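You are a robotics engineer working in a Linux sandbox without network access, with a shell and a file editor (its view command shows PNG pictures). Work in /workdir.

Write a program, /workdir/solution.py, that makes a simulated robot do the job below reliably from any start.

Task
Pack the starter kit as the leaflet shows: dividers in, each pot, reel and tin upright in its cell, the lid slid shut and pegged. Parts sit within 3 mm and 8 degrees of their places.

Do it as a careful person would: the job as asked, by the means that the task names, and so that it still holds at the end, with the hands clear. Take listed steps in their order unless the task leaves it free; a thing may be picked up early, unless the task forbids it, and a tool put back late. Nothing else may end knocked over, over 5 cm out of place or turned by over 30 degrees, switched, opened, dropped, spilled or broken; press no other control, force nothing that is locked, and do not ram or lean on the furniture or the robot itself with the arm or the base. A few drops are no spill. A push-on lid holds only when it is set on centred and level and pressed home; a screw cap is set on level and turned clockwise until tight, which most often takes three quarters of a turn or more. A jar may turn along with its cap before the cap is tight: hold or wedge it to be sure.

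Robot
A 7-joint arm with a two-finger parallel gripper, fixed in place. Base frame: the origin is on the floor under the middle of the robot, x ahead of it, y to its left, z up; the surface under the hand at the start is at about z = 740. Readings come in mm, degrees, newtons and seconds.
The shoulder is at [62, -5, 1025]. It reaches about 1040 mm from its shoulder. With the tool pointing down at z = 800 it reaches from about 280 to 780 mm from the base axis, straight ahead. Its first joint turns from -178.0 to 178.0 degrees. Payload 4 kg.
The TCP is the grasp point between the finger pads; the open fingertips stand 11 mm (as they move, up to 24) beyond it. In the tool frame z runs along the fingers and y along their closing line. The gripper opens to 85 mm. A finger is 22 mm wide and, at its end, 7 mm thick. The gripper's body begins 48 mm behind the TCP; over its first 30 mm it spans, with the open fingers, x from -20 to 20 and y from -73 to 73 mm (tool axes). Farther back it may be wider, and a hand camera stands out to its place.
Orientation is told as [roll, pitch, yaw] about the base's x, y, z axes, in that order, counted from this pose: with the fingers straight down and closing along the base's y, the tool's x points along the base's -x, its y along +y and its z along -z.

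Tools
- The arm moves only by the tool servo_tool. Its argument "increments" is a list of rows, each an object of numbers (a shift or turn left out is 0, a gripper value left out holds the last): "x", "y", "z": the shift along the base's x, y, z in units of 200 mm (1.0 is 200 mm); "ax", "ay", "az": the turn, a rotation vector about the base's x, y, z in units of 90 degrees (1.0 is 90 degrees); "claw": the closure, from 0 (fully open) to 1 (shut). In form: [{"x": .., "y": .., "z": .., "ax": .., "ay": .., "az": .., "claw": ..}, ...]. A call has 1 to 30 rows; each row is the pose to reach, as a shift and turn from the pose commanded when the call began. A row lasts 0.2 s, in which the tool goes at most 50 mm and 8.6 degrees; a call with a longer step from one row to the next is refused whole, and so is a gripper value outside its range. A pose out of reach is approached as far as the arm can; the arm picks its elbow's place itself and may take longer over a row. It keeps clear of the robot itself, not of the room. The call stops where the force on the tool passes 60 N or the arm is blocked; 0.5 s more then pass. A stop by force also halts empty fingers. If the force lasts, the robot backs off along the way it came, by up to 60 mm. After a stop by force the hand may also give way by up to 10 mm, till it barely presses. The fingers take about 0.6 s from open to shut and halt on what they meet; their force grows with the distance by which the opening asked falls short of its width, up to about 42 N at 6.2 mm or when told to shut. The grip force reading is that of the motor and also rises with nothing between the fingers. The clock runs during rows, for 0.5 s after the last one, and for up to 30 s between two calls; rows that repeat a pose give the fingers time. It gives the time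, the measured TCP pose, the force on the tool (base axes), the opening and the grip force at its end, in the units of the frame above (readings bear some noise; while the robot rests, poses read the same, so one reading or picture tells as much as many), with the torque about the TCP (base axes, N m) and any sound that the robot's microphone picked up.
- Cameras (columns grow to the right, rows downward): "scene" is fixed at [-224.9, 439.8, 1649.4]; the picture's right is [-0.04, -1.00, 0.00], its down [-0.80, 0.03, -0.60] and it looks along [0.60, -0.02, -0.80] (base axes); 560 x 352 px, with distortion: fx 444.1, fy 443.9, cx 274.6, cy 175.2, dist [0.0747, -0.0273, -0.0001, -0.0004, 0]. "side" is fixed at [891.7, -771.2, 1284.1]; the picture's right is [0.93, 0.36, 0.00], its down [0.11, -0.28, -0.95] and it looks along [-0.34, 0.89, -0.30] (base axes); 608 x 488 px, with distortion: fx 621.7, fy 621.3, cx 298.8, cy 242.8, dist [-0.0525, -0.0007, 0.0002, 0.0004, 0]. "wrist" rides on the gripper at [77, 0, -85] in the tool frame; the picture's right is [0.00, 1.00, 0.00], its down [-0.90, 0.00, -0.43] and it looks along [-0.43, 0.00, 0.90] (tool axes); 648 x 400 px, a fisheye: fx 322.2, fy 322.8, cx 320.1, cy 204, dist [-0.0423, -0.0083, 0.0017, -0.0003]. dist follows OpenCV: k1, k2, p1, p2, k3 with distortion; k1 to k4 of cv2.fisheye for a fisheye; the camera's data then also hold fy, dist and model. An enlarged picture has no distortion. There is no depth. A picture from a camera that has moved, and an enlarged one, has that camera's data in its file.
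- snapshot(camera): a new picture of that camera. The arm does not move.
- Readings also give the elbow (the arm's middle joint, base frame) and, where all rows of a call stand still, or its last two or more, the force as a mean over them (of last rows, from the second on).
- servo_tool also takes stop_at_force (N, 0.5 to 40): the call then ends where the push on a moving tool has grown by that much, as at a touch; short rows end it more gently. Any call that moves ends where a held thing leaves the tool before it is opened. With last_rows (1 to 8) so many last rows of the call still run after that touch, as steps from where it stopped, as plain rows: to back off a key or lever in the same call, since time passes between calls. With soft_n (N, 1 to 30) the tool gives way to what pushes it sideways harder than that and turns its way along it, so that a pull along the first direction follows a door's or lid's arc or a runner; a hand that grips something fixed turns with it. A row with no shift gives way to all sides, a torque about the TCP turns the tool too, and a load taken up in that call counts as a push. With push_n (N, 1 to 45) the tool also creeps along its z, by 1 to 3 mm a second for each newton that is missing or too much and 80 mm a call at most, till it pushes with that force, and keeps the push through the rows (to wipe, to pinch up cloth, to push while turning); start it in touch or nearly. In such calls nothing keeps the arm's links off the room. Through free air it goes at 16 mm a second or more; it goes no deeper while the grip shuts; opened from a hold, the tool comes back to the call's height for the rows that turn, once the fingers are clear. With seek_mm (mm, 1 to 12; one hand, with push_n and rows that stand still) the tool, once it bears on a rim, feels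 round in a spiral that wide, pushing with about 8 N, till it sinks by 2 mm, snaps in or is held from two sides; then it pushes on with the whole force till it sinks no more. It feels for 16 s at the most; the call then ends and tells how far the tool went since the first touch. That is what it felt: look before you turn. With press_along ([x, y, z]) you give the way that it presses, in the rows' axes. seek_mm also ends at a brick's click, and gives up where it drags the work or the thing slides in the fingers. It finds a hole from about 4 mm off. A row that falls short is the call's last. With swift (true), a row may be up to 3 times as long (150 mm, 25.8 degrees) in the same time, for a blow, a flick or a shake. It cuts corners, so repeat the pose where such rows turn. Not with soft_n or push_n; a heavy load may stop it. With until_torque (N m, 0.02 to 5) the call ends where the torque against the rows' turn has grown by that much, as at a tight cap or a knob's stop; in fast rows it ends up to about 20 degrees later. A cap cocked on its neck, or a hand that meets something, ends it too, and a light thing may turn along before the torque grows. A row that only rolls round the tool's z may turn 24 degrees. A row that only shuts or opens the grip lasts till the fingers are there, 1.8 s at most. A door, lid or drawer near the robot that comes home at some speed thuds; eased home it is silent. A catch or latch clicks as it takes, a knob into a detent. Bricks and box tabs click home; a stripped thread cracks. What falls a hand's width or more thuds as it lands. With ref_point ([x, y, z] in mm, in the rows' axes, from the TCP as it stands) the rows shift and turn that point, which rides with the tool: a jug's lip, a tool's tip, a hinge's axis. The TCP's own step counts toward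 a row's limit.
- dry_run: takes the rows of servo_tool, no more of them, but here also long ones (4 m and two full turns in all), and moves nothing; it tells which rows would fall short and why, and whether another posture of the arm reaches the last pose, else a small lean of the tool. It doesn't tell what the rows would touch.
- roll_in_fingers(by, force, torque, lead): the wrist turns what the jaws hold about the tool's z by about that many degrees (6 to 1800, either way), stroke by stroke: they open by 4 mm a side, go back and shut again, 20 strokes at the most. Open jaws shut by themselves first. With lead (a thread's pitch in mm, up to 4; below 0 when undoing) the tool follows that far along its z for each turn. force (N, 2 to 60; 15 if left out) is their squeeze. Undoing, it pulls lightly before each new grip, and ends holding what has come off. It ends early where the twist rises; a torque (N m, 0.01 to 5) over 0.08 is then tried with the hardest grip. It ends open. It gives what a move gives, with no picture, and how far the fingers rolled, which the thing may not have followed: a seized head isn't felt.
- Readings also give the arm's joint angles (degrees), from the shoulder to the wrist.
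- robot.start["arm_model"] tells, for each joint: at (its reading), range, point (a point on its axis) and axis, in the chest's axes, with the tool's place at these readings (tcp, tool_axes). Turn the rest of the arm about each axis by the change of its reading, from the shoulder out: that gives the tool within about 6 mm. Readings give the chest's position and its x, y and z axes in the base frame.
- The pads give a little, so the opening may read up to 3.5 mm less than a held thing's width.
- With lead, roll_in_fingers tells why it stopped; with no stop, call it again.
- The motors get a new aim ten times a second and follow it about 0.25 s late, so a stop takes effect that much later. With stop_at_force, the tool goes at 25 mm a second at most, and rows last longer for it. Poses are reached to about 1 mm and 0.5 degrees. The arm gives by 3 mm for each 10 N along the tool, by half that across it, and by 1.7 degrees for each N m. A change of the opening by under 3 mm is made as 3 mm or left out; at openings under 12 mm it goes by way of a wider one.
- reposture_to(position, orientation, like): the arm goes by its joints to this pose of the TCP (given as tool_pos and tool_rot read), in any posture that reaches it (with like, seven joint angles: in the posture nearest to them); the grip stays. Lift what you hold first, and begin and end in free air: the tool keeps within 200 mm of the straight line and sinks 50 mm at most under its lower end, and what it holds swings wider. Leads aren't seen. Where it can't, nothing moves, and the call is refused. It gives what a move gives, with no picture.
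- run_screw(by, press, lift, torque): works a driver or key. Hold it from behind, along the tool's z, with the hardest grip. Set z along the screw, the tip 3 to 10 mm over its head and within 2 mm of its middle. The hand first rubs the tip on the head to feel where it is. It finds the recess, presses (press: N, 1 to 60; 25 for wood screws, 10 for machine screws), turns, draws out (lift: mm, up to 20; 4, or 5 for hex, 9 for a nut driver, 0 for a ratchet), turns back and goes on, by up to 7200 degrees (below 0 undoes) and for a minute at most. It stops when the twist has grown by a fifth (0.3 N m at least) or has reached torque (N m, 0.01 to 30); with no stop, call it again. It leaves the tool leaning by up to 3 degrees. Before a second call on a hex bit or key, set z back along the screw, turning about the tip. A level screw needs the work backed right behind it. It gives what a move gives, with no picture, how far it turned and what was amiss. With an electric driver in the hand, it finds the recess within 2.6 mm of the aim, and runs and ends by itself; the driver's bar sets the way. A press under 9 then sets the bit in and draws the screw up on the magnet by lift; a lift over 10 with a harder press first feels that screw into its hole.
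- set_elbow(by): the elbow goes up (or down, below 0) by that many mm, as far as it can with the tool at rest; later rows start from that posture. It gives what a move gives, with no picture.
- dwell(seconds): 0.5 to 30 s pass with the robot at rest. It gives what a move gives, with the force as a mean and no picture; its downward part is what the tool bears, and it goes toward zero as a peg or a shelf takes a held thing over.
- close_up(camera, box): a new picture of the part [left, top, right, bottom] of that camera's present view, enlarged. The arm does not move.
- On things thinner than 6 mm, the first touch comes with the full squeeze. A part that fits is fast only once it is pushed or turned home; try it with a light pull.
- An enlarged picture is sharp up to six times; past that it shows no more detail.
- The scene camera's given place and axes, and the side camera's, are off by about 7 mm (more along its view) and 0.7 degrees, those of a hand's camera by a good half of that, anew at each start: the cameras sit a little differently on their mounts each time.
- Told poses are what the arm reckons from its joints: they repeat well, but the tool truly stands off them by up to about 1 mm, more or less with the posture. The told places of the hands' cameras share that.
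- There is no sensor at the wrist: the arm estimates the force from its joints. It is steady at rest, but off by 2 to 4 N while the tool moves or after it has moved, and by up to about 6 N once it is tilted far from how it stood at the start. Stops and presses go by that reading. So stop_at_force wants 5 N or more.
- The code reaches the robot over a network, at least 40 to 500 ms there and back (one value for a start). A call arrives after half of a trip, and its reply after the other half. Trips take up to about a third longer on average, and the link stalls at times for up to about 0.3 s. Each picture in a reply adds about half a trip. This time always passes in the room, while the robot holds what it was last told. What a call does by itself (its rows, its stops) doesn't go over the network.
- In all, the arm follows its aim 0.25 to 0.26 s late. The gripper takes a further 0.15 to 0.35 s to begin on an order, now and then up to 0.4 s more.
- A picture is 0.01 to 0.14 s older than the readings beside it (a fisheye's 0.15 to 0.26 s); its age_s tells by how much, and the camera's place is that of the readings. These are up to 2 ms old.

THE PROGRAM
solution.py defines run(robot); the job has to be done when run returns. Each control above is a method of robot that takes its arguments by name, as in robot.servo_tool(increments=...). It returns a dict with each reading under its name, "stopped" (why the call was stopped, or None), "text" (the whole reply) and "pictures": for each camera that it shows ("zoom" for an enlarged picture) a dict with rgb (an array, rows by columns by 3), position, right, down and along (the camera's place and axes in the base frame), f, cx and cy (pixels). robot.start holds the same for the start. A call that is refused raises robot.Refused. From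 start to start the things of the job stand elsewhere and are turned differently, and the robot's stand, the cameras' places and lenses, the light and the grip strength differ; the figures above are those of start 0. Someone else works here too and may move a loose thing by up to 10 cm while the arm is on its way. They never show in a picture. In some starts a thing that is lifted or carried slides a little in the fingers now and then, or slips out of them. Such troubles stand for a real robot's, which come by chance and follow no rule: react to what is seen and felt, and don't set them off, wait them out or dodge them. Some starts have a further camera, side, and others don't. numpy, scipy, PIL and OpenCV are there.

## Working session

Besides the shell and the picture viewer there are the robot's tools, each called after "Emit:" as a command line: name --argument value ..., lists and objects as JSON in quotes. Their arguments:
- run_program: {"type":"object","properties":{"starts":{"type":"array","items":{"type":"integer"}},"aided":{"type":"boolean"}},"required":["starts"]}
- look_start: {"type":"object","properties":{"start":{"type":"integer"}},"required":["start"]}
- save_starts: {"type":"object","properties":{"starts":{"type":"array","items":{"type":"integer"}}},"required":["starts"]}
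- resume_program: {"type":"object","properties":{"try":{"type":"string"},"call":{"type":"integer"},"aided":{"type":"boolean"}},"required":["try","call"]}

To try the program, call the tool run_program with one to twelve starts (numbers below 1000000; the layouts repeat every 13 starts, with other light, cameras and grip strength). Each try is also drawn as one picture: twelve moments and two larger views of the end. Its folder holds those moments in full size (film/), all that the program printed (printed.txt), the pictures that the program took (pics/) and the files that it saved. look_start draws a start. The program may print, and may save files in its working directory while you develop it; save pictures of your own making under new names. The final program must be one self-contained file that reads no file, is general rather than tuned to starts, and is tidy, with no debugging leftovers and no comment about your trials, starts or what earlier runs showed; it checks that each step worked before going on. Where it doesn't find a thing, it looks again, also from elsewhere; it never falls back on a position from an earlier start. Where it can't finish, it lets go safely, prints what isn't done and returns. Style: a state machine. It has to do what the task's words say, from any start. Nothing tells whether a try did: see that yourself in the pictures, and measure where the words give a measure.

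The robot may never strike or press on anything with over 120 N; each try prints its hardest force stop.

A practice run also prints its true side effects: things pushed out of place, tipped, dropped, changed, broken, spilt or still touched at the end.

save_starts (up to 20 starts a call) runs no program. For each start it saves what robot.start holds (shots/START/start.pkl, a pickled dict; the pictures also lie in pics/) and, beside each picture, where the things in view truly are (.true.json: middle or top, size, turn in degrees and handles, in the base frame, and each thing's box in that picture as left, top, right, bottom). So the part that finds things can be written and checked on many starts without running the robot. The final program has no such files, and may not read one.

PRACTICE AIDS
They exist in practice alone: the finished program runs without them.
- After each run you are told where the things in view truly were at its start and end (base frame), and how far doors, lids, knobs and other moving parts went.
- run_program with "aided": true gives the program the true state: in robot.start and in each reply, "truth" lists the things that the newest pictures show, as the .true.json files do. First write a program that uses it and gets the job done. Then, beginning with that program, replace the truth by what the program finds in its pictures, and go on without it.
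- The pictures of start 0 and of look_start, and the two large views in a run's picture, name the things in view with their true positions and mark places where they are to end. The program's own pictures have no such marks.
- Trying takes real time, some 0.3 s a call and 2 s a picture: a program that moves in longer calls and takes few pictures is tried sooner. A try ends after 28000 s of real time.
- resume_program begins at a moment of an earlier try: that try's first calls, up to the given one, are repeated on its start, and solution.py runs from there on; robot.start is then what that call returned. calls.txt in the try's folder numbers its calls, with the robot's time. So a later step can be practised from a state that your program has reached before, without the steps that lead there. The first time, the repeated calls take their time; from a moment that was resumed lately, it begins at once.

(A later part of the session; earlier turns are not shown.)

```bash
cd /workdir; cat src/h_hand.py; sed -n 1,290p src/i_job.py
```

```text
# ---------------------------------------------------------------- moving, looking and gripping

CRUISE = 865.0
WIDE = (124, 0, 524, 300)
NEAR = (144, 0, 504, 300)


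class Hand:
    """The arm with its camera, in the scene: moves that keep clear, looks and grips."""

    def __init__(self, robot, scene):
        self.robot, self.scene, self.arm = robot, scene, Arm(robot)
        self.mount = np.zeros(6)
        self.table_colour = None
        self.held = self.held_width = self.grip = self.taken_at = None

    def picture(self, window=NEAR):
        reply = self.robot.close_up(camera="wrist", box=list(window))
        view = View(reply["pictures"]["zoom"], self.arm.pose, self.arm.width)
        view.correct(self.mount)
        if self.table_colour is not None:
            view.balance(self.table_colour)
        return view

    def balls(self, opening):
        balls = hand_balls(opening)
        return balls if self.held is None else np.vstack([balls, bulk_balls(self.held.shape.bulk, self.grip)])

    def rank(self, options, opening, but=(), want=8.0, least=1.0):
        """Takes options of (cost, hand poses, anything more), adds costs for tight room and awkward reach,
        and sorts them. Those that can't be taken are left out."""
        options = [option for option in options if all(self.arm.reaches(pose) for pose in option[1])]
        if not options:
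            return []
        poses = [pose for option in options for pose in option[1]]
        gaps = clearance(poses, hand_balls(opening), self.scene.obstacles([self.held, *but]))
        present = self.arm.posture(self.arm.aim)[2]
        ranked = [(cost + max(0, want - gap) + max(map(self.arm.strain, poses))
                   + abs(self.arm.posture(poses[0])[2] - present) / 300, poses, *more)
                  for (cost, poses, *more), gap in zip(options, gaps.reshape(len(options), -1).min(1))
                  if gap >= least]
        return sorted(ranked, key=lambda option: option[0])

    def choose(self, what, options, opening, **rules):
        ranked = self.rank(options, opening, **rules)
        if not ranked:
            raise Trouble(f"no room or reach to {what}")
        return ranked[0][1:]

    def lifted(self, pose, height):
        """The pose at this height or above, drawn in as far as the arm's reach asks."""
        pose = pose.at_height(max(height, pose.p[2]))
        while self.arm.posture(pose)[0] > 724 and self.arm.radius(pose.p) > 300:
            pose = pose.shifted(-4 * direction(self.arm.azimuth(pose.p)))
        return pose

    def travel(self, goal, opening=None, height=CRUISE):
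        """Goes up, round and down to the goal on the lowest way that keeps clear of all known things."""
        arm = self.arm
        balls = self.balls(max(arm.width, opening or 0))
        bodies = self.scene.obstacles([self.held])
        ways = []
        for rise, radius in itertools.product((0, 30, 80, 160), (None, 560, 460)):
            first, last = self.lifted(arm.aim, height + rise), self.lifted(goal, height + rise)
            stops = [first, last]
            if radius:
                stops[1:1] = [pose.shifted(min(0, radius - arm.radius(pose.p)) * direction(arm.azimuth(pose.p)))
                              for pose in (first, last)]
            across = [pose for a, b in zip(stops, stops[1:]) for pose in arm.steps(a, b, 40, polar=True)]
            gaps = clearance(across, balls, bodies)
            gap = min(gaps.min(), 12) - 5 * any(arm.strain(pose) > 2.4 for pose in across)
            ways.append((gap, first, across))
            if gap >= min(12, gaps[0] - 1, gaps[-1] - 1) > 5:
                ways = ways[-1:]
                break
        gap, first, across = max(ways, key=lambda way: way[0])
        if gap < 2:
            raise Trouble("no free way")
        if opening is not None and np.linalg.norm(first.p - arm.aim.p) > 3:
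            self.go(first)
        self.must(arm.follow(arm.steps(arm.aim, first, 25) + across + arm.steps(across[-1], goal, 25), opening))
        if goal.p[2] > 1050:
            arm.straighten()
        elif abs(arm.joints[2]) > 25:
            arm.raise_elbow()
        if np.linalg.norm(arm.pose.p - goal.p) > 6 or np.linalg.norm(turn_vector(arm.pose.R @ goal.R.T)) > 4:
            print('short', arm.pose.p - goal.p, turn_vector(arm.pose.R @ goal.R.T), arm.joints, arm.posture(goal))  #D
            arm.aim = arm.pose
            raise Trouble("the arm fell short of its goal")
        arm.settle()

    def must(self, arrived):
        self.check_hold()
        if not arrived:
            raise Trouble(f"stopped on the way: {self.arm.stopped}")

    def check_hold(self):
        if self.held is not None and (self.arm.width < self.held_width - 2.5
                                      or "left the tool" in (self.arm.stopped or "")):
            part, self.held = self.held, None
            part.pose, part.lost_at = None, (self.arm.pose @ self.grip)(part.shape.centre)
            raise Trouble(f"the {part.name} slipped out of the fingers")

    def go(self, *goals, step=20.0):
        self.must(self.arm.line(*goals, step=step))

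    def feel(self, *goals, force=8.0, step=5.0):
        """Goes through the goals slowly. True if it met something on the way."""
        arrived = self.arm.line(*goals, step=step, stop_at_force=force)
        self.check_hold()
        return not arrived

    def look_at(self, point, distance, opening=None, yaws=range(0, 360, 30)):
        """Takes a picture of the point from as straight above it as the arm can."""
        sight = CAMERA(distance * unit(np.array([0, -0.17, 1])))
        options = [(abs(tilt - 10) / 5, [Pose(point - hand_axes(yaw, tilt) @ sight, hand_axes(yaw, tilt))])
                   for yaw in yaws for tilt in range(-20, 70, 10)]
        (pose,), = self.choose("look", options, opening or self.arm.width, want=25, least=12)
        self.travel(pose, opening)
        return self.picture()

    def take(self, part, grasp, width, grip=None):
        """From above the grasp: goes down to it and grips the part. grip is the part's pose in the hand."""
        if self.feel(grasp, force=10, step=8):
            raise Trouble(f"met something on the way down to the {part.name}")
        opening = self.arm.width
        self.arm.open_to(0)
        print('take', part.name, self.arm.width, (grasp.inv() @ self.arm.pose).p)  #D
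        if not width - 3.5 < self.arm.width < width + 2:
            self.arm.open_to(opening)
            raise Trouble(f"the fingers did not close on the {part.name}")
        grip = grip or self.arm.pose.inv() @ part.pose
        self.held, self.held_width, self.taken_at = part, self.arm.width, grasp
        self.grip = grip.shifted(-grip(part.shape.centre)[1] * Y)

    def measure_grip(self, play):
        """Finds in a picture how the held part sits in the fingers, in case it has slid."""
        pose, share = locate(self.held.shape, self.arm.pose @ self.grip, [self.picture()], play)
        d = self.grip.inv() @ self.arm.pose.inv() @ pose; print(' in hand', '%.2f' % share, d.p.round(2).tolist(), turn_vector(d.R).round(2).tolist())  #D
        if share < 0.4:
            raise Trouble(f"the {self.held.name} has shifted in the fingers")
        self.grip = self.arm.pose.inv() @ pose

    def withdraw(self):
        self.go(self.lifted(self.arm.aim.raised(40), CRUISE + 60 * (self.held is None)))

    def holding_at(self, pose):
        """The pose of the hand that brings the held part to this pose."""
        return pose @ self.grip.inv()

    def release(self, play):
        part, self.held = self.held, None
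        part.pose = self.arm.pose @ self.grip
        self.arm.open_to(self.arm.width + play)

    def set_down(self, pose, play):
        """Carries the held part till the hand is at the pose or the part stands, lets go and rises."""
        self.travel(self.lifted(pose, pose.p[2] + 20))
        self.feel(pose, force=7)
        self.release(play)
        self.go(self.lifted(self.arm.aim, self.arm.aim.p[2] + 35), step=12)

    def press(self, pose, force, start=10.0):
        """Presses down with shut fingers, from start above the pose. Returns how far above it they stay."""
        self.travel(pose.raised(start), opening=0, height=pose.p[2] + 45)
        self.feel(pose.raised(-force / 3 - 3), force=force, step=2)
        height = self.arm.pose.p[2] - pose.p[2]
        print('press', height, self.arm.force, self.arm.stopped)  #D
        self.go(pose.raised(45))
        return height


# ---------------------------------------------------------------- the job

def pinch(point, yaw, tilt, width, depth, offset=0.0):
    """The hand's pose with its pads on the point, depth behind their tips and offset from their middle."""
    return Pose(point, hand_axes(yaw, tilt)) @ Pose((offset, 0, depth - tip_length(width)))


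def stages(start, move, count):
    return [start.nudged(share * np.array(move)) for share in np.linspace(0, 1, count)]


LID_WAY = bulk_balls(Lid.bulk, level((230, 0, Box.LEDGE)))
KNOB_GRIP = pinch((0, 0, 6), 0, 0, 14, 0)
PATIENCE = 7


class Job:
    """The state machine. Each state is a method that does one step, checks it and returns the next state."""

    def __init__(self, robot):
        self.robot, self.scene = robot, Scene()
        self.hand = Hand(robot, self.scene)
        self.arm = self.hand.arm
        camera = robot.start["pictures"]["scene"]
        self.middle = camera["position"] + camera["along"] * (TABLE - camera["position"][2]) / camera["along"][2]
        self.facing = self.arm.azimuth(self.middle)
        self.part = None
        self.box_placed = False
        self.troubles = []

    def run(self, state):
        while state is not None:
            print('==', state.__name__, self.part and self.part.name); checkpoint(self, state)  #D
            try:
                state = state()
            except (Trouble, self.robot.Refused) as trouble:
                print(f"Trouble: {trouble}.")
                self.troubles.append(self.part)
                state = self.recover if self.troubles.count(self.part) <= PATIENCE else self.give_up

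    # ---- beginning, trouble and end

    def begin(self):
        self.arm.unwind()
        self.overlook(self.arm.azimuth(self.arm.pose.p))
        return self.survey

    def recover(self):
        """Gets the hand empty and clear; then everything is looked at anew."""
        if self.hand.held is not None:
            return self.put_back
        if self.part is not None:
            self.part.in_doubt = True
        self.hand.withdraw()
        return self.survey

    def put_back(self):
        hand, part = self.hand, self.part
        hand.withdraw()
        hand.set_down(hand.taken_at, 12)
        part.in_doubt = True
        return self.survey

    def give_up(self):
        """Lowers what is held till it stands on something, lets go and rises."""
        try:
            if self.hand.held is not None:
                self.arm.line(self.arm.aim.at_height(TABLE + 25), step=5, stop_at_force=6)
                self.hand.release(8)
            self.hand.withdraw()
        except (Trouble, self.robot.Refused) as trouble:
            print(f"The hand could not be drawn back: {trouble}.")
        print("Not done: " + ", ".join(part.name for part in self.scene.parts if not part.packed) + ".")

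    def finish(self):
        self.hand.withdraw()
        print("The kit is packed, shut and pegged.")

    # ---- looking

    def survey(self):
        survey = Survey(self.scene, self.sweep(), self.middle, self.arm.shoulder)
        if not self.hand.mount.any():
            self.calibrate()
            for view in survey.views:
                view.correct(self.hand.mount)
        survey.find_parts()
        self.box_placed = False
        return self.choose

    def overlook(self, azimuth):
        self.hand.travel(Pose(self.arm.around(465, azimuth, 1100), hand_axes(azimuth - 180, 22)), opening=0, height=1000)

    def sweep(self):
        arm, hand = self.arm, self.hand
        azimuths = self.facing + np.array([-46, -23, 0, 23, 46]) + (0, 7, -7)[len(self.troubles) % 3]
        if arm.azimuth(arm.pose.p) > self.facing:
            azimuths = azimuths[::-1]
        views = []
        for azimuth in azimuths:
            self.overlook(azimuth)
            views.append(hand.picture(WIDE))
        if hand.table_colour is None:
            hand.table_colour = np.median(np.vstack([view.table_colour() for view in views]), 0)
            for view in views:
                view.balance(hand.table_colour)
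        return views

    def calibrate(self):
        """Finds how the camera sits on the hand, from the box seen from several sides."""
        hand, scene = self.hand, self.scene
        views = []
        facing = self.arm.azimuth(scene.box.p) - 180
        for turned, x, y, z in ((0, 0, 0, 190), (-100, 50, 0, 150), (-50, -70, 20, 130),
                                (40, 70, -20, 130), (100, -50, 0, 150), (100, 60, 0, 120)):
            options = [(abs(more) / 5 + back / 10, [Pose(scene.box((x, y, z)) + back * direction(facing),
                                                         hand_axes(facing + turned + more))])
                       for more in (0, -20, 20, -40, 40) for back in (0, 30, 60, 100)]
            (pose,), = hand.choose("look at the box", options, 0, want=25, least=12)
            hand.travel(pose)
            views.append(hand.picture())
        mount = hand.mount.copy()
        pose, _ = fit(Box, scene.box, views, flat(10, 5), reach=14, mount=mount)
        shares = [fit(Box, pose, [view], flat(0), reach=0.5)[1] for view in views]
        print('calib', mount, np.round(shares, 2).tolist(), err(pose, 'kit box'))  #D
        if min(shares) < 0.4:
            raise Trouble("the box was not where it had been seen")
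        hand.mount = mount
        scene.move_box(pose)

    def detour(self, pose):
        """The shift that brings the camera over the inside of the box."""
        eye, inside = self.scene.box.inv()(pose(CAMERA.p)), np.array([100, 35, np.inf])
        return self.scene.box.R @ (eye.clip(-inside, inside) - eye)

    def look_into_box(self, near):
        """Takes a picture from over the inside of the box, near this pose, and measures the box anew."""
        hand = self.hand
        options = hand.rank([(0, [near.shifted(self.detour(near))])], self.arm.width)
        if options:
            hand.travel(options[0][1][0], height=min(CRUISE, near.p[2]))
            view = hand.picture()
        else:
            view = hand.look_at(self.scene.box(self.part.home.p * [0.8, 0.5, 0] + 45 * Z), 190)
        self.measure_box(view)
        return view

    def measure_box(self, view, play=flat(7, 3)):
        held = [] if self.hand.held is None else self.hand.held.shape.solids
        solids = [solid.placed(self.arm.pose @ self.hand.grip) for solid in held]
        pose, share = locate(Box, self.scene.box, [view], play, solids)
        if self.hand.held: print('held', held_error(self.hand))  #D
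        print('box', '%.2f' % share, (self.scene.box.inv() @ pose).p[:2], round(wrap(pose.yaw - self.scene.box.yaw), 2), err(pose, 'kit box'))  #D
        if share < 0.5:
            raise Trouble("the box was not where it had been seen")
        self.scene.move_box(pose)

    def measure(self, part, view, play, shapes=None, solids=()):
        """Finds the part in the view, near where it was last seen."""
        pose, share = max((locate(shape, part.pose, [view], play, solids) for shape in shapes or [part.shape]),
                          key=lambda found: found[1])
        print('measure', part.name, '%.2f' % share, (part.pose.inv() @ pose).p, err(pose, part.name))  #D
        if share < 0.45:
            raise Trouble(f"the {part.name} was not where it had been seen")
        part.pose = pose

    def free_spots(self, near, room):
        """Places on the table with this much room round them, as (cost, place), the best first."""
        spots = np.array([self.arm.around(radius, azimuth, TABLE) for radius in range(380, 680, 25)
                          for azimuth in self.facing + np.arange(-50, 50, 3)])
        gaps = self.scene.room(spots, [self.part])
        costs = np.linalg.norm(spots - near, axis=1) / 100 + np.maximum(0, 2 * room - gaps) / 15
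        return [(costs[index], spots[index]) for index in np.argsort(costs) if gaps[index] > room]

    # ---- the order of the work

    def choose(self):
        self.part = part = next((part for part in self.scene.parts if not part.packed), None)
        if part is None:
            return self.finish
        Spy.me.tag = part.name  #D
        if not self.box_placed and not self.scene.lid.packed:
            return self.make_room
        if isinstance(part.shape, Divider):
            return self.look_into_rack if part.pose is None else self.pick_divider
        if part.pose is None:
            raise Trouble(f"the {part.name} was not found")
        if isinstance(part.shape, Lid):
            return self.inspect
        upright = part.pose.R[2, 2]
        if upright < -0.7:
            return self.lay_down
        if upright < 0.7:
            return self.pick_lying
        return self.pick_pot if isinstance(part.shape, Pot) else self.press_peg

    # ---- dividers

    def look_into_rack(self):
        scene = self.scene
        if scene.rack is None:
            raise Trouble("the rack was not found")
        view = self.hand.look_at(scene.rack(20 * Z), 240)
        pose, share = locate(Rack, scene.rack, [view], flat(7, 3))
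        if share < 0.3:
            raise Trouble("the rack was not where it had been seen")
        scene.rack = pose
        slots = [pose @ slot for slot in Rack.slots]
        for part in sorted(scene.dividers, key=lambda part: (not part.shape.notches, part.in_doubt)):
            if not part.packed:
                poses = [locate(part.shape, slot, [view], np.array([14, 1.5, 0, 0, 0, 1.5]))[0] for slot in slots]
                shares = [brown_share(part.shape, pose, [view]) for pose in poses]
                print('rack', '%.2f' % share, part.name, np.round(shares, 2).tolist())  #D
                if max(shares) > 0.6:
                    part.pose, part.in_doubt = poses[np.argmax(shares)], False
                    slots.pop(np.argmax(shares))
        if self.part.pose is None:
            raise Trouble(f"the {self.part.name} was not found")
        return self.choose

    def pick_divider(self):
        hand, part = self.hand, self.part
        grip = pinch((0 if part.shape.notches else 15, 0, 9.5), 180, 0, 4, 0)
        options = [(0, [(part.pose @ end @ grip).raised(45), part.pose @ end @ grip], end) for end in ENDS]
        (hover, _), end = hand.choose("take the divider", options, 18, but=[part])
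        hand.travel(hover, opening=18)
        self.measure(part, hand.picture(), flat(7, 3))
        part.pose = part.pose @ end
        hand.go((part.pose @ grip).raised(28))
        hand.take(part, part.pose @ grip, 4)
        hand.go(self.arm.aim.raised(20), step=8)
        return self.insert_divider

    def insert_divider(self):
        """One end goes in first and finds its wall; then the divider levels out and slides down its slots."""
        hand, scene, part = self.hand, self.scene, self.part
        half = part.shape.length / 2
        wall = (Box.LEDGE if part.shape.notches else Box.RIM) - Box.FLOOR
        pitch = np.degrees(6.5 / half)

        def at(way, shift, height, lean=0.0, aside=0.0):
            """The hand's pose with the divider's leading corner shifted along its slot, at this height."""
            corner = Pose((half + shift, aside, height), turn(lean * Y)) @ Pose((-half, 0, 0))
            return hand.holding_at(scene.box @ part.home @ way @ corner)

        options = [(0, [at(end, 0, 75), at(end, 0, 0)], end) for end in ENDS]
        (hover, _), end = hand.choose("reach into the box", options, 16, but=scene.dividers, least=-3)
        self.look_into_box(hover)
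        hand.travel(at(end, -4, wall + 9, pitch), height=hover.p[2] - 5)
        if hand.feel(at(end, -4, wall - 4, pitch), force=6, step=3):
            raise Trouble("the divider met the rim of the box")
        hand.go(at(end, 1.0, wall - 4, pitch), at(end, 1.4, wall - 4), step=1.6)
        print(' level', ((scene.box @ part.home @ end).inv() @ self.arm.pose @ hand.grip).p, self.arm.force)  #D
        height = wall - 4
        for aside in (0, 1.2, -1.2, 2.2, -2.2):
            hand.feel(at(end, 0.2, height + 1.5, 0, aside), at(end, 0.2, height - 3, 0, aside),
                      at(end, 0.2, -1.5), force=9, step=3)
            height = (self.arm.pose @ hand.grip).p[2] - TABLE - Box.FLOOR
            print(' down', aside, ((scene.box @ part.home @ end).inv() @ self.arm.pose @ hand.grip).p, self.arm.force)  #D
            if height < 7:
                break
        else:
            raise Trouble("the divider jammed in its slots")
        hand.release(11)
        hand.go(self.arm.aim.raised(45))
        part.pose = scene.box @ part.home @ end
        if height > 1.5 and hand.press(part.pose @ pinch(Divider.HEIGHT * Z, 180, 0, 0, 0), 8) > 3:
            raise Trouble("the divider did not go home")
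        part.packed = True
        print('result', inbox(part))  #D
        return self.choose

    # ---- pots, reels and the tin

    def pot_grips(self, in_box):
        """Ways to hold the pot by its upper end, as (cost, hand pose in the pot's frame), the plainest first."""
        for tilt, offset in itertools.product((0, 10, -10, 20, 30, 40), (0, 4, -4, 7, -7)):
            grip = pinch((self.part.shape.height - 10 + abs(tilt) / 12) * Z, 0, tilt, 38, 4, offset)
            yield abs(tilt) / 8 + abs(offset) / 6, tips_above(grip, 38, Divider.HEIGHT + 1.5 if in_box else 2)

    def cell_options(self, grip):
        """Hand poses that put the pot into its cell, keeping the fingertips above the dividers."""
        home, top = self.scene.box @ self.part.home, TABLE + Box.FLOOR + Divider.HEIGHT + 1.5
        poses = [tips_above(home @ spin @ grip, 38, top) for spin in spins(5)]
        options = [(np.linalg.norm(self.detour(pose)) / 50, [pose]) for pose in poses]
        return self.hand.rank(options, 41, but=[self.part, *self.scene.dividers], want=2.5, least=0.4)

    def pick_pot(self):
```

```bash
cd /workdir; sed -n 291,660p src/i_job.py
```

```text
        hand, scene, part = self.hand, self.scene, self.part
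        in_box = scene.in_box(part.pose.p)
        opening, want, least = (44, 2.5, 0.0) if in_box else (54, 6, 1.5)
        plans = []
        for cost, grip in self.pot_grips(in_box):
            if all(best > cost + 2 for best, _ in plans):
                options = [(cost, [part.pose @ spin @ grip]) for spin in spins(5 if in_box else 15)]
                for cost, (grasp,) in hand.rank(options, opening, but=[part, *scene.dividers], want=want, least=least)[:1]:
                    cells = self.cell_options(grip)
                    plans.append((cost + (cells[0][0] if cells else 20), grasp))
        if not plans:
            raise Trouble(f"no room or reach to take the {part.name}")
        print('plan', round(min(plans, key=lambda plan: plan[0])[0], 1), 'tilt %.0f' % angle_between(min(plans, key=lambda plan: plan[0])[1].R[:, 2], -Z))  #D
        grip = part.pose.inv() @ min(plans, key=lambda plan: plan[0])[1]
        hand.travel(hand.lifted(part.pose @ grip, (part.pose @ grip).p[2] + 50), opening=opening)
        view = hand.picture()
        if in_box:
            self.measure(part, view, flat(5), part.shape.tops)
        else:
            self.measure(part, view, flat(10))
        twins = [other for other in scene.pots if other.shape.colour == part.shape.colour and not other.packed]
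        print('top', '%.2f' % amount([view], part.shape.colour, part.pose(part.shape.height * Z + 13 * RIM_POINTS)), '%.2f' % hole_depth([view], part.pose(40 * Z)))  #D
        if len(twins) > 1 and (hole_depth([view], part.pose(40 * Z)) > 0.5) != part.shape.is_reel:
            twins[0].pose, twins[1].pose = twins[1].pose, twins[0].pose
            return self.choose
        hand.go(hand.lifted(part.pose @ grip, (part.pose @ grip).p[2] + (32 if in_box else 22)))
        hand.take(part, part.pose @ grip, 38)
        return self.place_pot

    def place_pot(self):
        hand, scene, part = self.hand, self.scene, self.part
        grip = hand.grip.inv()
        cells = self.cell_options(level((0, 0, 0), 90 - heading(grip.R[:, 1])) @ grip)
        if not cells or not all(divider.packed for divider in scene.dividers):
            return self.put_aside
        cost, (pose,) = cells[0]
        print('cell', round(cost, 1))  #D
        place = scene.box.inv() @ pose
        self.look_into_box(hand.lifted(pose, CRUISE))
        hand.travel((scene.box @ place).raised(36), height=CRUISE - 5)
        hand.feel(scene.box @ place, force=7, step=5)
        print(' down', ((scene.box @ place).inv() @ self.arm.pose).p, self.arm.force, self.arm.stopped)  #D
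        if self.arm.pose.p[2] > pose.p[2] + 9:
            raise Trouble(f"the {part.name} met something on the way into its cell")
        hand.release(3.8)
        hand.go(self.arm.aim.raised(30), step=8)
        return self.check_pot

    def miss(self, part, view):
        """How far from the middle of its cell the pot stands in the view."""
        scene = self.scene
        part.pose = scene.box @ part.home
        self.measure(part, view, flat(7), part.shape.tops, scene.walls())
        colour = part.shape.colour.replace("white", "grey")
        if amount([view], colour, part.pose(part.shape.height * Z + 14 * RIM_POINTS), scene.walls()) < 0.3:
            raise Trouble(f"the top of the {part.name} was not seen in its cell")
        print('result', inbox(part), 'seen', (scene.box.inv()(part.pose.p) - part.home.p)[:2], 'colour %.2f' % amount([view], colour, part.pose(part.shape.height * Z + 14 * RIM_POINTS), scene.walls()))  #D
        return np.linalg.norm(part.pose.p - scene.box(part.home.p))

    def check_pot(self):
        part = self.part
        miss = self.miss(part, self.look_into_box(self.hand.lifted(self.arm.aim, CRUISE)))
        if miss > min(1.8 + 0.25 * part.shifts, 2.8):
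            return self.shift_pot
        part.packed, part.in_doubt = True, False
        return self.choose

    def shift_pot(self):
        """Takes the pot where it stands in its cell and slides it to the middle."""
        hand, scene, part = self.hand, self.scene, self.part
        part.shifts += 1
        if part.shifts > PATIENCE:
            raise Trouble(f"the {part.name} would not move to the middle of its cell")
        way = scene.box(part.home.p) - part.pose.p
        options = [(cost, [part.pose @ spin @ grip, (part.pose @ spin @ grip).shifted(way)])
                   for cost, grip in self.pot_grips(True) for spin in spins(10)]
        (grasp, _), = hand.choose(f"shift the {part.name}", options, 44, but=[part, *scene.dividers], want=2.5, least=0)
        hand.travel(grasp.raised(30), opening=44)
        hand.take(part, grasp, 38)
        hand.go(self.arm.aim.shifted(way), step=2)
        hand.release(3.8)
        hand.go(self.arm.aim.raised(30), step=8)
        return self.check_pot

    def inspect(self):
        """Before the lid goes on, every pot is looked at once more."""
        scene = self.scene
        view = self.hand.look_at(scene.box(45 * Z), 210)
        self.measure_box(view)
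        for part in scene.pots:
            self.part, part.packed = part, False
            if self.miss(part, view) > 2.3 and not part.shifts:
                return self.check_pot
            part.packed = True
        self.part = scene.lid
        return self.fetch_lid

    def put_aside(self):
        """Stands the held pot or peg on a free place nearby."""
        hand, part = self.hand, self.part
        options = [(cost, [tips_above(hand.holding_at(Pose(spot) @ spin), self.arm.width, TABLE + 1.5)])
                   for cost, spot in self.free_spots(self.arm.pose.p, 35)[:12] for spin in spins(30)]
        (pose,), = hand.choose(f"put the {part.name} down", options, 54)
        hand.set_down(pose, 14)
        part.pose = level([*part.pose.p[:2], TABLE])
        return self.choose

    # ---- turning a pot or the peg the right way up, in quarter turns

    def lay_down(self):
        hand, part, shape = self.hand, self.part, self.part.shape
        width = 2 * shape.radius
        self.measure(part, hand.look_at(part.pose(shape.centre), 170, width + 16), flat(10))
        options = [(0, [pinch(part.pose(shape.waist * Z), yaw, 55, width, 3, 2.5)]) for yaw in range(0, 360, 15)]
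        (grasp,), = hand.choose(f"take the {part.name}", options, width + 16, but=[part], want=12)
        hand.travel(grasp.raised(30))
        hand.take(part, grasp, width)
        options = []
        for cost, spot in self.free_spots(part.pose.p, 45)[:25]:
            for yaw in range(0, 360, 20):
                hand_pose = Pose(R=hand_axes(yaw, -35))
                hand_pose = hand_pose.shifted(spot + shape.radius * Z - (hand_pose @ hand.grip)(shape.centre))
                options.append((cost, [tips_above(hand_pose, width, TABLE + 1),
                                       pinch(spot + shape.radius * Z, yaw, 50, width, 3)]))
        (pose, _), = hand.choose(f"lay the {part.name} down", options, width + 16, want=12)
        hand.set_down(pose, 10)
        axis = part.pose.R[:, 2]
        lying = level([*part.pose(shape.centre)[:2], TABLE + shape.radius], heading(axis))
        part.pose = lying @ Pose(R=turn(90 * Y)) @ Pose(-shape.centre)
        return self.choose

    def pick_lying(self):
        hand, part, shape = self.hand, self.part, self.part.shape
        width = 2 * shape.radius
        self.measure(part, hand.look_at(part.pose(shape.centre), 170, width + 16), np.array([0, 14, 14, 20, 0, 0]))
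        point, yaw = part.pose(shape.waist * Z), heading(part.pose.R[:, 2])
        options = [(cost, [pinch(point, yaw + 180 * (tilt < 0), tilt, width, 3, offset)])
                   for cost, tilt, offset in ((0, 50, 4.4), (0, -40, -3.7))]
        (grasp,), = hand.choose(f"take the {part.name}", options, width + 16, but=[part])
        hand.travel(grasp.raised(25))
        hand.take(part, grasp, width)
        return self.put_aside if isinstance(shape, Pot) else self.insert_peg

    # ---- the lid

    def slide_options(self, box):
        """The ways to hold the lid's knob in which the hand can slide it into a box at this pose."""
        return [(0, [box @ level((x, 0, Box.LEDGE)) @ end @ KNOB_GRIP for x in (225, 115, 0)], end) for end in ENDS]

    def will_do(self, box, gap):
        """Could a box at this pose be packed and shut, with this much to spare?"""
        scene, gone = self.scene, [Box, *self.scene.parts[:-1]]
        return (max(self.arm.radius(box(part.home.p)) for part in scene.pots) < 735 - 2 * gap
                and clearance([box], LID_WAY, scene.obstacles(gone))[0] > gap
                and self.hand.rank(self.slide_options(box), 30, but=gone, least=gap))

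    def box_moves(self):
        """Ways to drag the box to a better place, as (cost, move, grip on its wall, pots in the way)."""
        scene = self.scene
        loose = [pot for pot in scene.pots if pot.pose is not None and not pot.packed]
        foot = Box.OUTSIDE.points()[Box.OUTSIDE.points()[:, 2] == 0]
        least = min(10, scene.room(scene.box(foot), [Box, *loose]).min() - 2)
        grips = [pinch((along, side * 56.5, 50), yaw, 0, 9, 0)
                 for along in (-6, 45, -60) for side in (1, -1) for yaw in (0, 180)]
        shifts, best = range(-150, 151, 25), np.inf
        for cost, move in sorted((np.hypot(x, y) / 2 + abs(twist), (x, y, 0, 0, 0, twist))
                                 for x in shifts for y in shifts for twist in range(-120, 121, 10)):
            path = stages(scene.box, move, 9)
            if cost > best:
                return
            if self.will_do(path[-1], 25):
                swept = np.vstack([box(foot) for box in path])
                options = [(abs(grip.p[0]) / 30, [box @ grip for box in path], grip) for grip in grips]
                options = scene.room(swept, [Box, *loose]).min() > least and self.hand.rank(options, 24, but=[Box], least=8)
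                if options:
                    in_way = [pot for pot in loose if bodies_of([pot])[0].distance(swept + 3 * Z).min() < 10]
                    best = min(best, cost + 60 * len(in_way))
                    yield cost + 60 * len(in_way), move, options[0][2], in_way

    def make_room(self):
        """Turns and shifts the box by its wall, if it could not be packed and shut as it stands."""
        hand, scene, arm = self.hand, self.scene, self.arm
        scene.reserved = []
        moves = [] if self.will_do(scene.box, 10) else list(self.box_moves())
        if not moves:
            self.box_placed = True
            return self.choose
        _, move, grip, in_way = min(moves, key=lambda move: move[0])
        print('turn box', move, grip.p, [pot.name for pot in in_way])  #D
        if in_way:
            scene.reserved = [Box.OUTSIDE.placed(box) for box in stages(scene.box, move, 9)]
            self.part = in_way[0]
            return self.pick_pot
        self.measure_box(hand.look_at(scene.box(50 * Z), 230))
        hand.travel((scene.box @ grip).raised(20), opening=22)
        if hand.feel(scene.box @ grip):
            raise Trouble("met something on the way down to the box's wall")
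        arm.open_to(0)
        if not 6 < arm.width < 11:
            raise Trouble("the fingers did not close on the box's wall")
        path = stages(scene.box, move, 3 + int(np.hypot(*move[:2]) / 6 + abs(move[5]) / 2))
        hand.must(arm.follow([box @ grip for box in path]))
        scene.move_box(path[-1])
        arm.open_to(20)
        hand.go(arm.aim.raised(30))
        self.measure_box(hand.look_at(scene.box(50 * Z), 230), flat(14, 8))
        return self.choose

    def fetch_lid(self):
        """Brings the lid to where the hand can take it from straight above."""
        hand, scene, part = self.hand, self.scene, self.part
        if self.knob_options():
            return self.pick_lid
        self.measure(part, hand.look_at(part.pose(Lid.centre), 260), flat(10, 4))
        options = []
        for x, yaw, tilt, skew in itertools.product((0, 12, -12), range(0, 360, 90), range(10, 60, 5), (0, 8, -8)):
            width = 50 if yaw % 180 else 14
            if width == 14 or not x:
                grip = tips_above(pinch((x, 0, 12), yaw, tilt, width, 6), width, 5.5)
                options.append((tilt / 10 + abs(x) / 6 + abs(skew) / 3 + width / 25,
                                [part.pose @ level((0, 0, 0), skew) @ grip], grip, width))
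        (grasp,), grip, width = hand.choose("take the lid", options, 70, but=[part], want=6)
        print('fetch', 'tilt %.0f' % angle_between(grasp.R[:, 2], -Z), width, grip.p)  #D
        footprint = Lid.bulk[0].points()[Lid.bulk[0].points()[:, 2] == 0]
        options = []
        for cost, spot in self.free_spots(part.pose.p, 65)[:150]:
            poses = [Pose(spot) @ spin for spin in spins(20)]
            gaps = scene.room(np.array([pose(footprint) for pose in poses]), [part]).min(1)
            options += [(cost + abs(wrap(pose.yaw - part.pose.yaw)) / 90 + max(0, 25 - gap) / 5,
                         [pose @ grip, pose @ end @ KNOB_GRIP])
                        for pose, gap in zip(poses, gaps) for end in ENDS if gap > 10]
        options = sorted(options, key=lambda option: option[0])[:400]
        (pose, _), = hand.choose("lay the lid down", options, width + 16, but=[part], want=6)
        hand.travel(hand.lifted(grasp, grasp.p[2] + 30), opening=width + 24)
        hand.take(part, grasp, width, grip.inv())
        hand.set_down(pose.raised(-1), 16)
        part.pose = level([*part.pose.p[:2], TABLE], part.pose.yaw)
        return self.pick_lid

    def knob_options(self):
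        ends = [end for _, _, end in self.hand.rank(self.slide_options(self.scene.box), 30, but=[Box, self.part])]
        return self.hand.rank([(end.R[0, 0] < 0, [self.part.pose @ end @ KNOB_GRIP], end) for end in ends],
                              30, but=[self.part], want=4)

    def pick_lid(self):
        hand, part = self.hand, self.part
        options = self.knob_options()
        if not options:
            return self.fetch_lid
        grip = options[0][2] @ KNOB_GRIP
        hand.travel(hand.lifted(part.pose @ grip, CRUISE), opening=30)
        self.measure(part, hand.picture(), flat(10, 5))
        hand.go((part.pose @ grip).raised(25))
        hand.take(part, part.pose @ grip, 14)
        return self.slide_lid

    def slide_lid(self):
        """One edge of the nose goes between the walls first and finds its wall; then the lid levels and slides."""
        hand, scene, part = self.hand, self.scene, self.part

        def at(x, shift=0.0, height=0.0, roll=0.0):
            """The hand's pose with the lid's left edge shifted towards its wall, this high over the ledge."""
            left = Pose((x, Lid.HALF_WIDTH + shift, Box.LEDGE + height), turn(-roll * X))
            return hand.holding_at(scene.box @ left @ Pose(-Lid.HALF_WIDTH * Y))

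        def out():
            return scene.box.inv()((self.arm.pose @ hand.grip).p)[0]

        def rep(tag): q = scene.box.inv() @ self.arm.pose @ hand.grip; print('  ', tag, q.p, turn_vector(q.R), scene.box.R.T @ self.arm.force)  #D
        self.look_into_box(at(150, 0, 45))
        start = 104 - Lid.NOSE
        hand.travel(at(start, -3, 40), height=CRUISE - 20)
        for height in (0, 0.8, -0.8):
            hand.go(at(start, -3, 40), at(start, -3, 24, 6))
            hand.measure_grip(np.array([4, 0.3, 4, 0.3, 8, 0.3]))
            hand.go(at(start, -3, 19, 6))
            if hand.feel(at(start, -3, 5, 6), force=6, step=3):
                raise Trouble("the lid met the rim of the box")
            hand.go(at(start, 1.2, 5, 6), at(start, 1.5, 5), at(start, 0.2, 3), at(start, 0, height - 0.3), step=1.6)
            hand.feel(at(start - 25, 0, height), force=8, step=3)
            rep('entered')  #D
            if out() < start - 21:
                break
            hand.go(at(start + 3, 0, height), at(start + 3, 0, 20), step=3)
        else:
            raise Trouble("the lid did not enter its grooves")
        hand.feel(at(110, 0, 0.3), at(part.home.p[0] - 3, 0, 0.3), force=12, step=5)
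        rep('shut')  #D
        hand.release(14)
        hand.go(self.arm.aim.raised(30))
        return self.check_lid

    def check_lid(self):
        hand, scene, part = self.hand, self.scene, self.part
        out = np.clip(scene.box.inv()(part.pose.p)[0], 0, 230)
        view = hand.look_at(scene.box((50 + out / 4, 0, 56)), 190 + out / 3)
        self.measure_box(view)
        part.pose = scene.box @ level((out, 0, Box.LEDGE))
        self.measure(part, view, np.array([12, 0.5, 0, 0, 0, 0]), solids=scene.walls())
        print('result', inbox(part), 'seen', scene.box.inv()(part.pose.p))  #D
        if scene.box.inv()(part.pose.p)[0] > part.home.p[0] + 0.8:
            return self.push_lid
        part.packed, part.in_doubt = True, False
        return self.choose

    def push_lid(self):
        """Takes the lid that is in its grooves by the knob and slides it on."""
        hand, scene, part = self.hand, self.scene, self.part
        part.shifts += 1
        if part.shifts > PATIENCE:
            raise Trouble("the lid would not shut")
        options = [(0, [pose @ end @ KNOB_GRIP for pose in (part.pose, scene.box @ part.home)]) for end in ENDS]
        (grasp, shut), = hand.choose("slide the lid on", options, 30, but=[part])
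        hand.travel(grasp.raised(25), opening=30)
        hand.take(part, grasp, 14)
        hand.feel(shut.shifted(-4 * scene.box.R[:, 0]), force=12 + 3 * part.shifts, step=5)
        hand.release(14)
        hand.go(self.arm.aim.raised(30))
        return self.check_lid

    # ---- the peg

    def insert_peg(self):
        hand, scene, part = self.hand, self.scene, self.part
        options = [(0, [hand.holding_at(scene.box @ part.home.raised(9) @ spin)], spin) for spin in spins(10)]
        _, spin = hand.choose("put the peg in", options, 26, but=[scene.lid], want=6, least=0.5)

        def at(height):
            """The hand's pose with the peg's tip this high over the lid."""
            return hand.holding_at(scene.box @ part.home.raised(18 + height) @ spin)

        self.measure_box(hand.look_at(scene.box((70, 0, 56)), 190))
        hand.travel(at(12))
        def rep(tag): q = scene.box.inv() @ self.arm.pose @ hand.grip; print('  ', tag, q.p, 'tilt %.1f' % angle_between(q.R[:, 2], Z), scene.box.R.T @ self.arm.force, Spy.me.state['moment'], self.arm.stopped)  #D
        if hand.feel(at(-8.5), force=6, step=2):
            rep('met')  #D
            self.arm.follow([self.arm.aim] * 2, push_n=9, seek_mm=4, press_along=[0, 0, -1])
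            self.arm.aim = self.arm.pose
            print(Spy.me.last['text'])  #D
            hand.check_hold()
        rep('in')  #D
        if self.arm.pose.p[2] > at(-5.5).p[2]:
            raise Trouble("the peg did not find its hole")
        hand.release(10)
        hand.go(self.arm.aim.raised(35), step=10)
        part.pose = scene.box @ part.home
        return self.press_peg

    def press_peg(self):
        hand, scene, part = self.hand, self.scene, self.part
        top = (scene.box @ part.home)(Peg.height * Z)
        options = [(0, [pinch(top, yaw, 0, 0, 0)]) for yaw in range(0, 360, 30)]
        (pose,), = hand.choose("press the peg home", options, 0, but=[part])
        if not -2 < hand.press(pose, 15, 20) < 3:
            raise Trouble("the peg is not home")
        part.packed = True
        return self.choose


def run(robot):
    job = Job(robot)
    job.run(job.begin)
```

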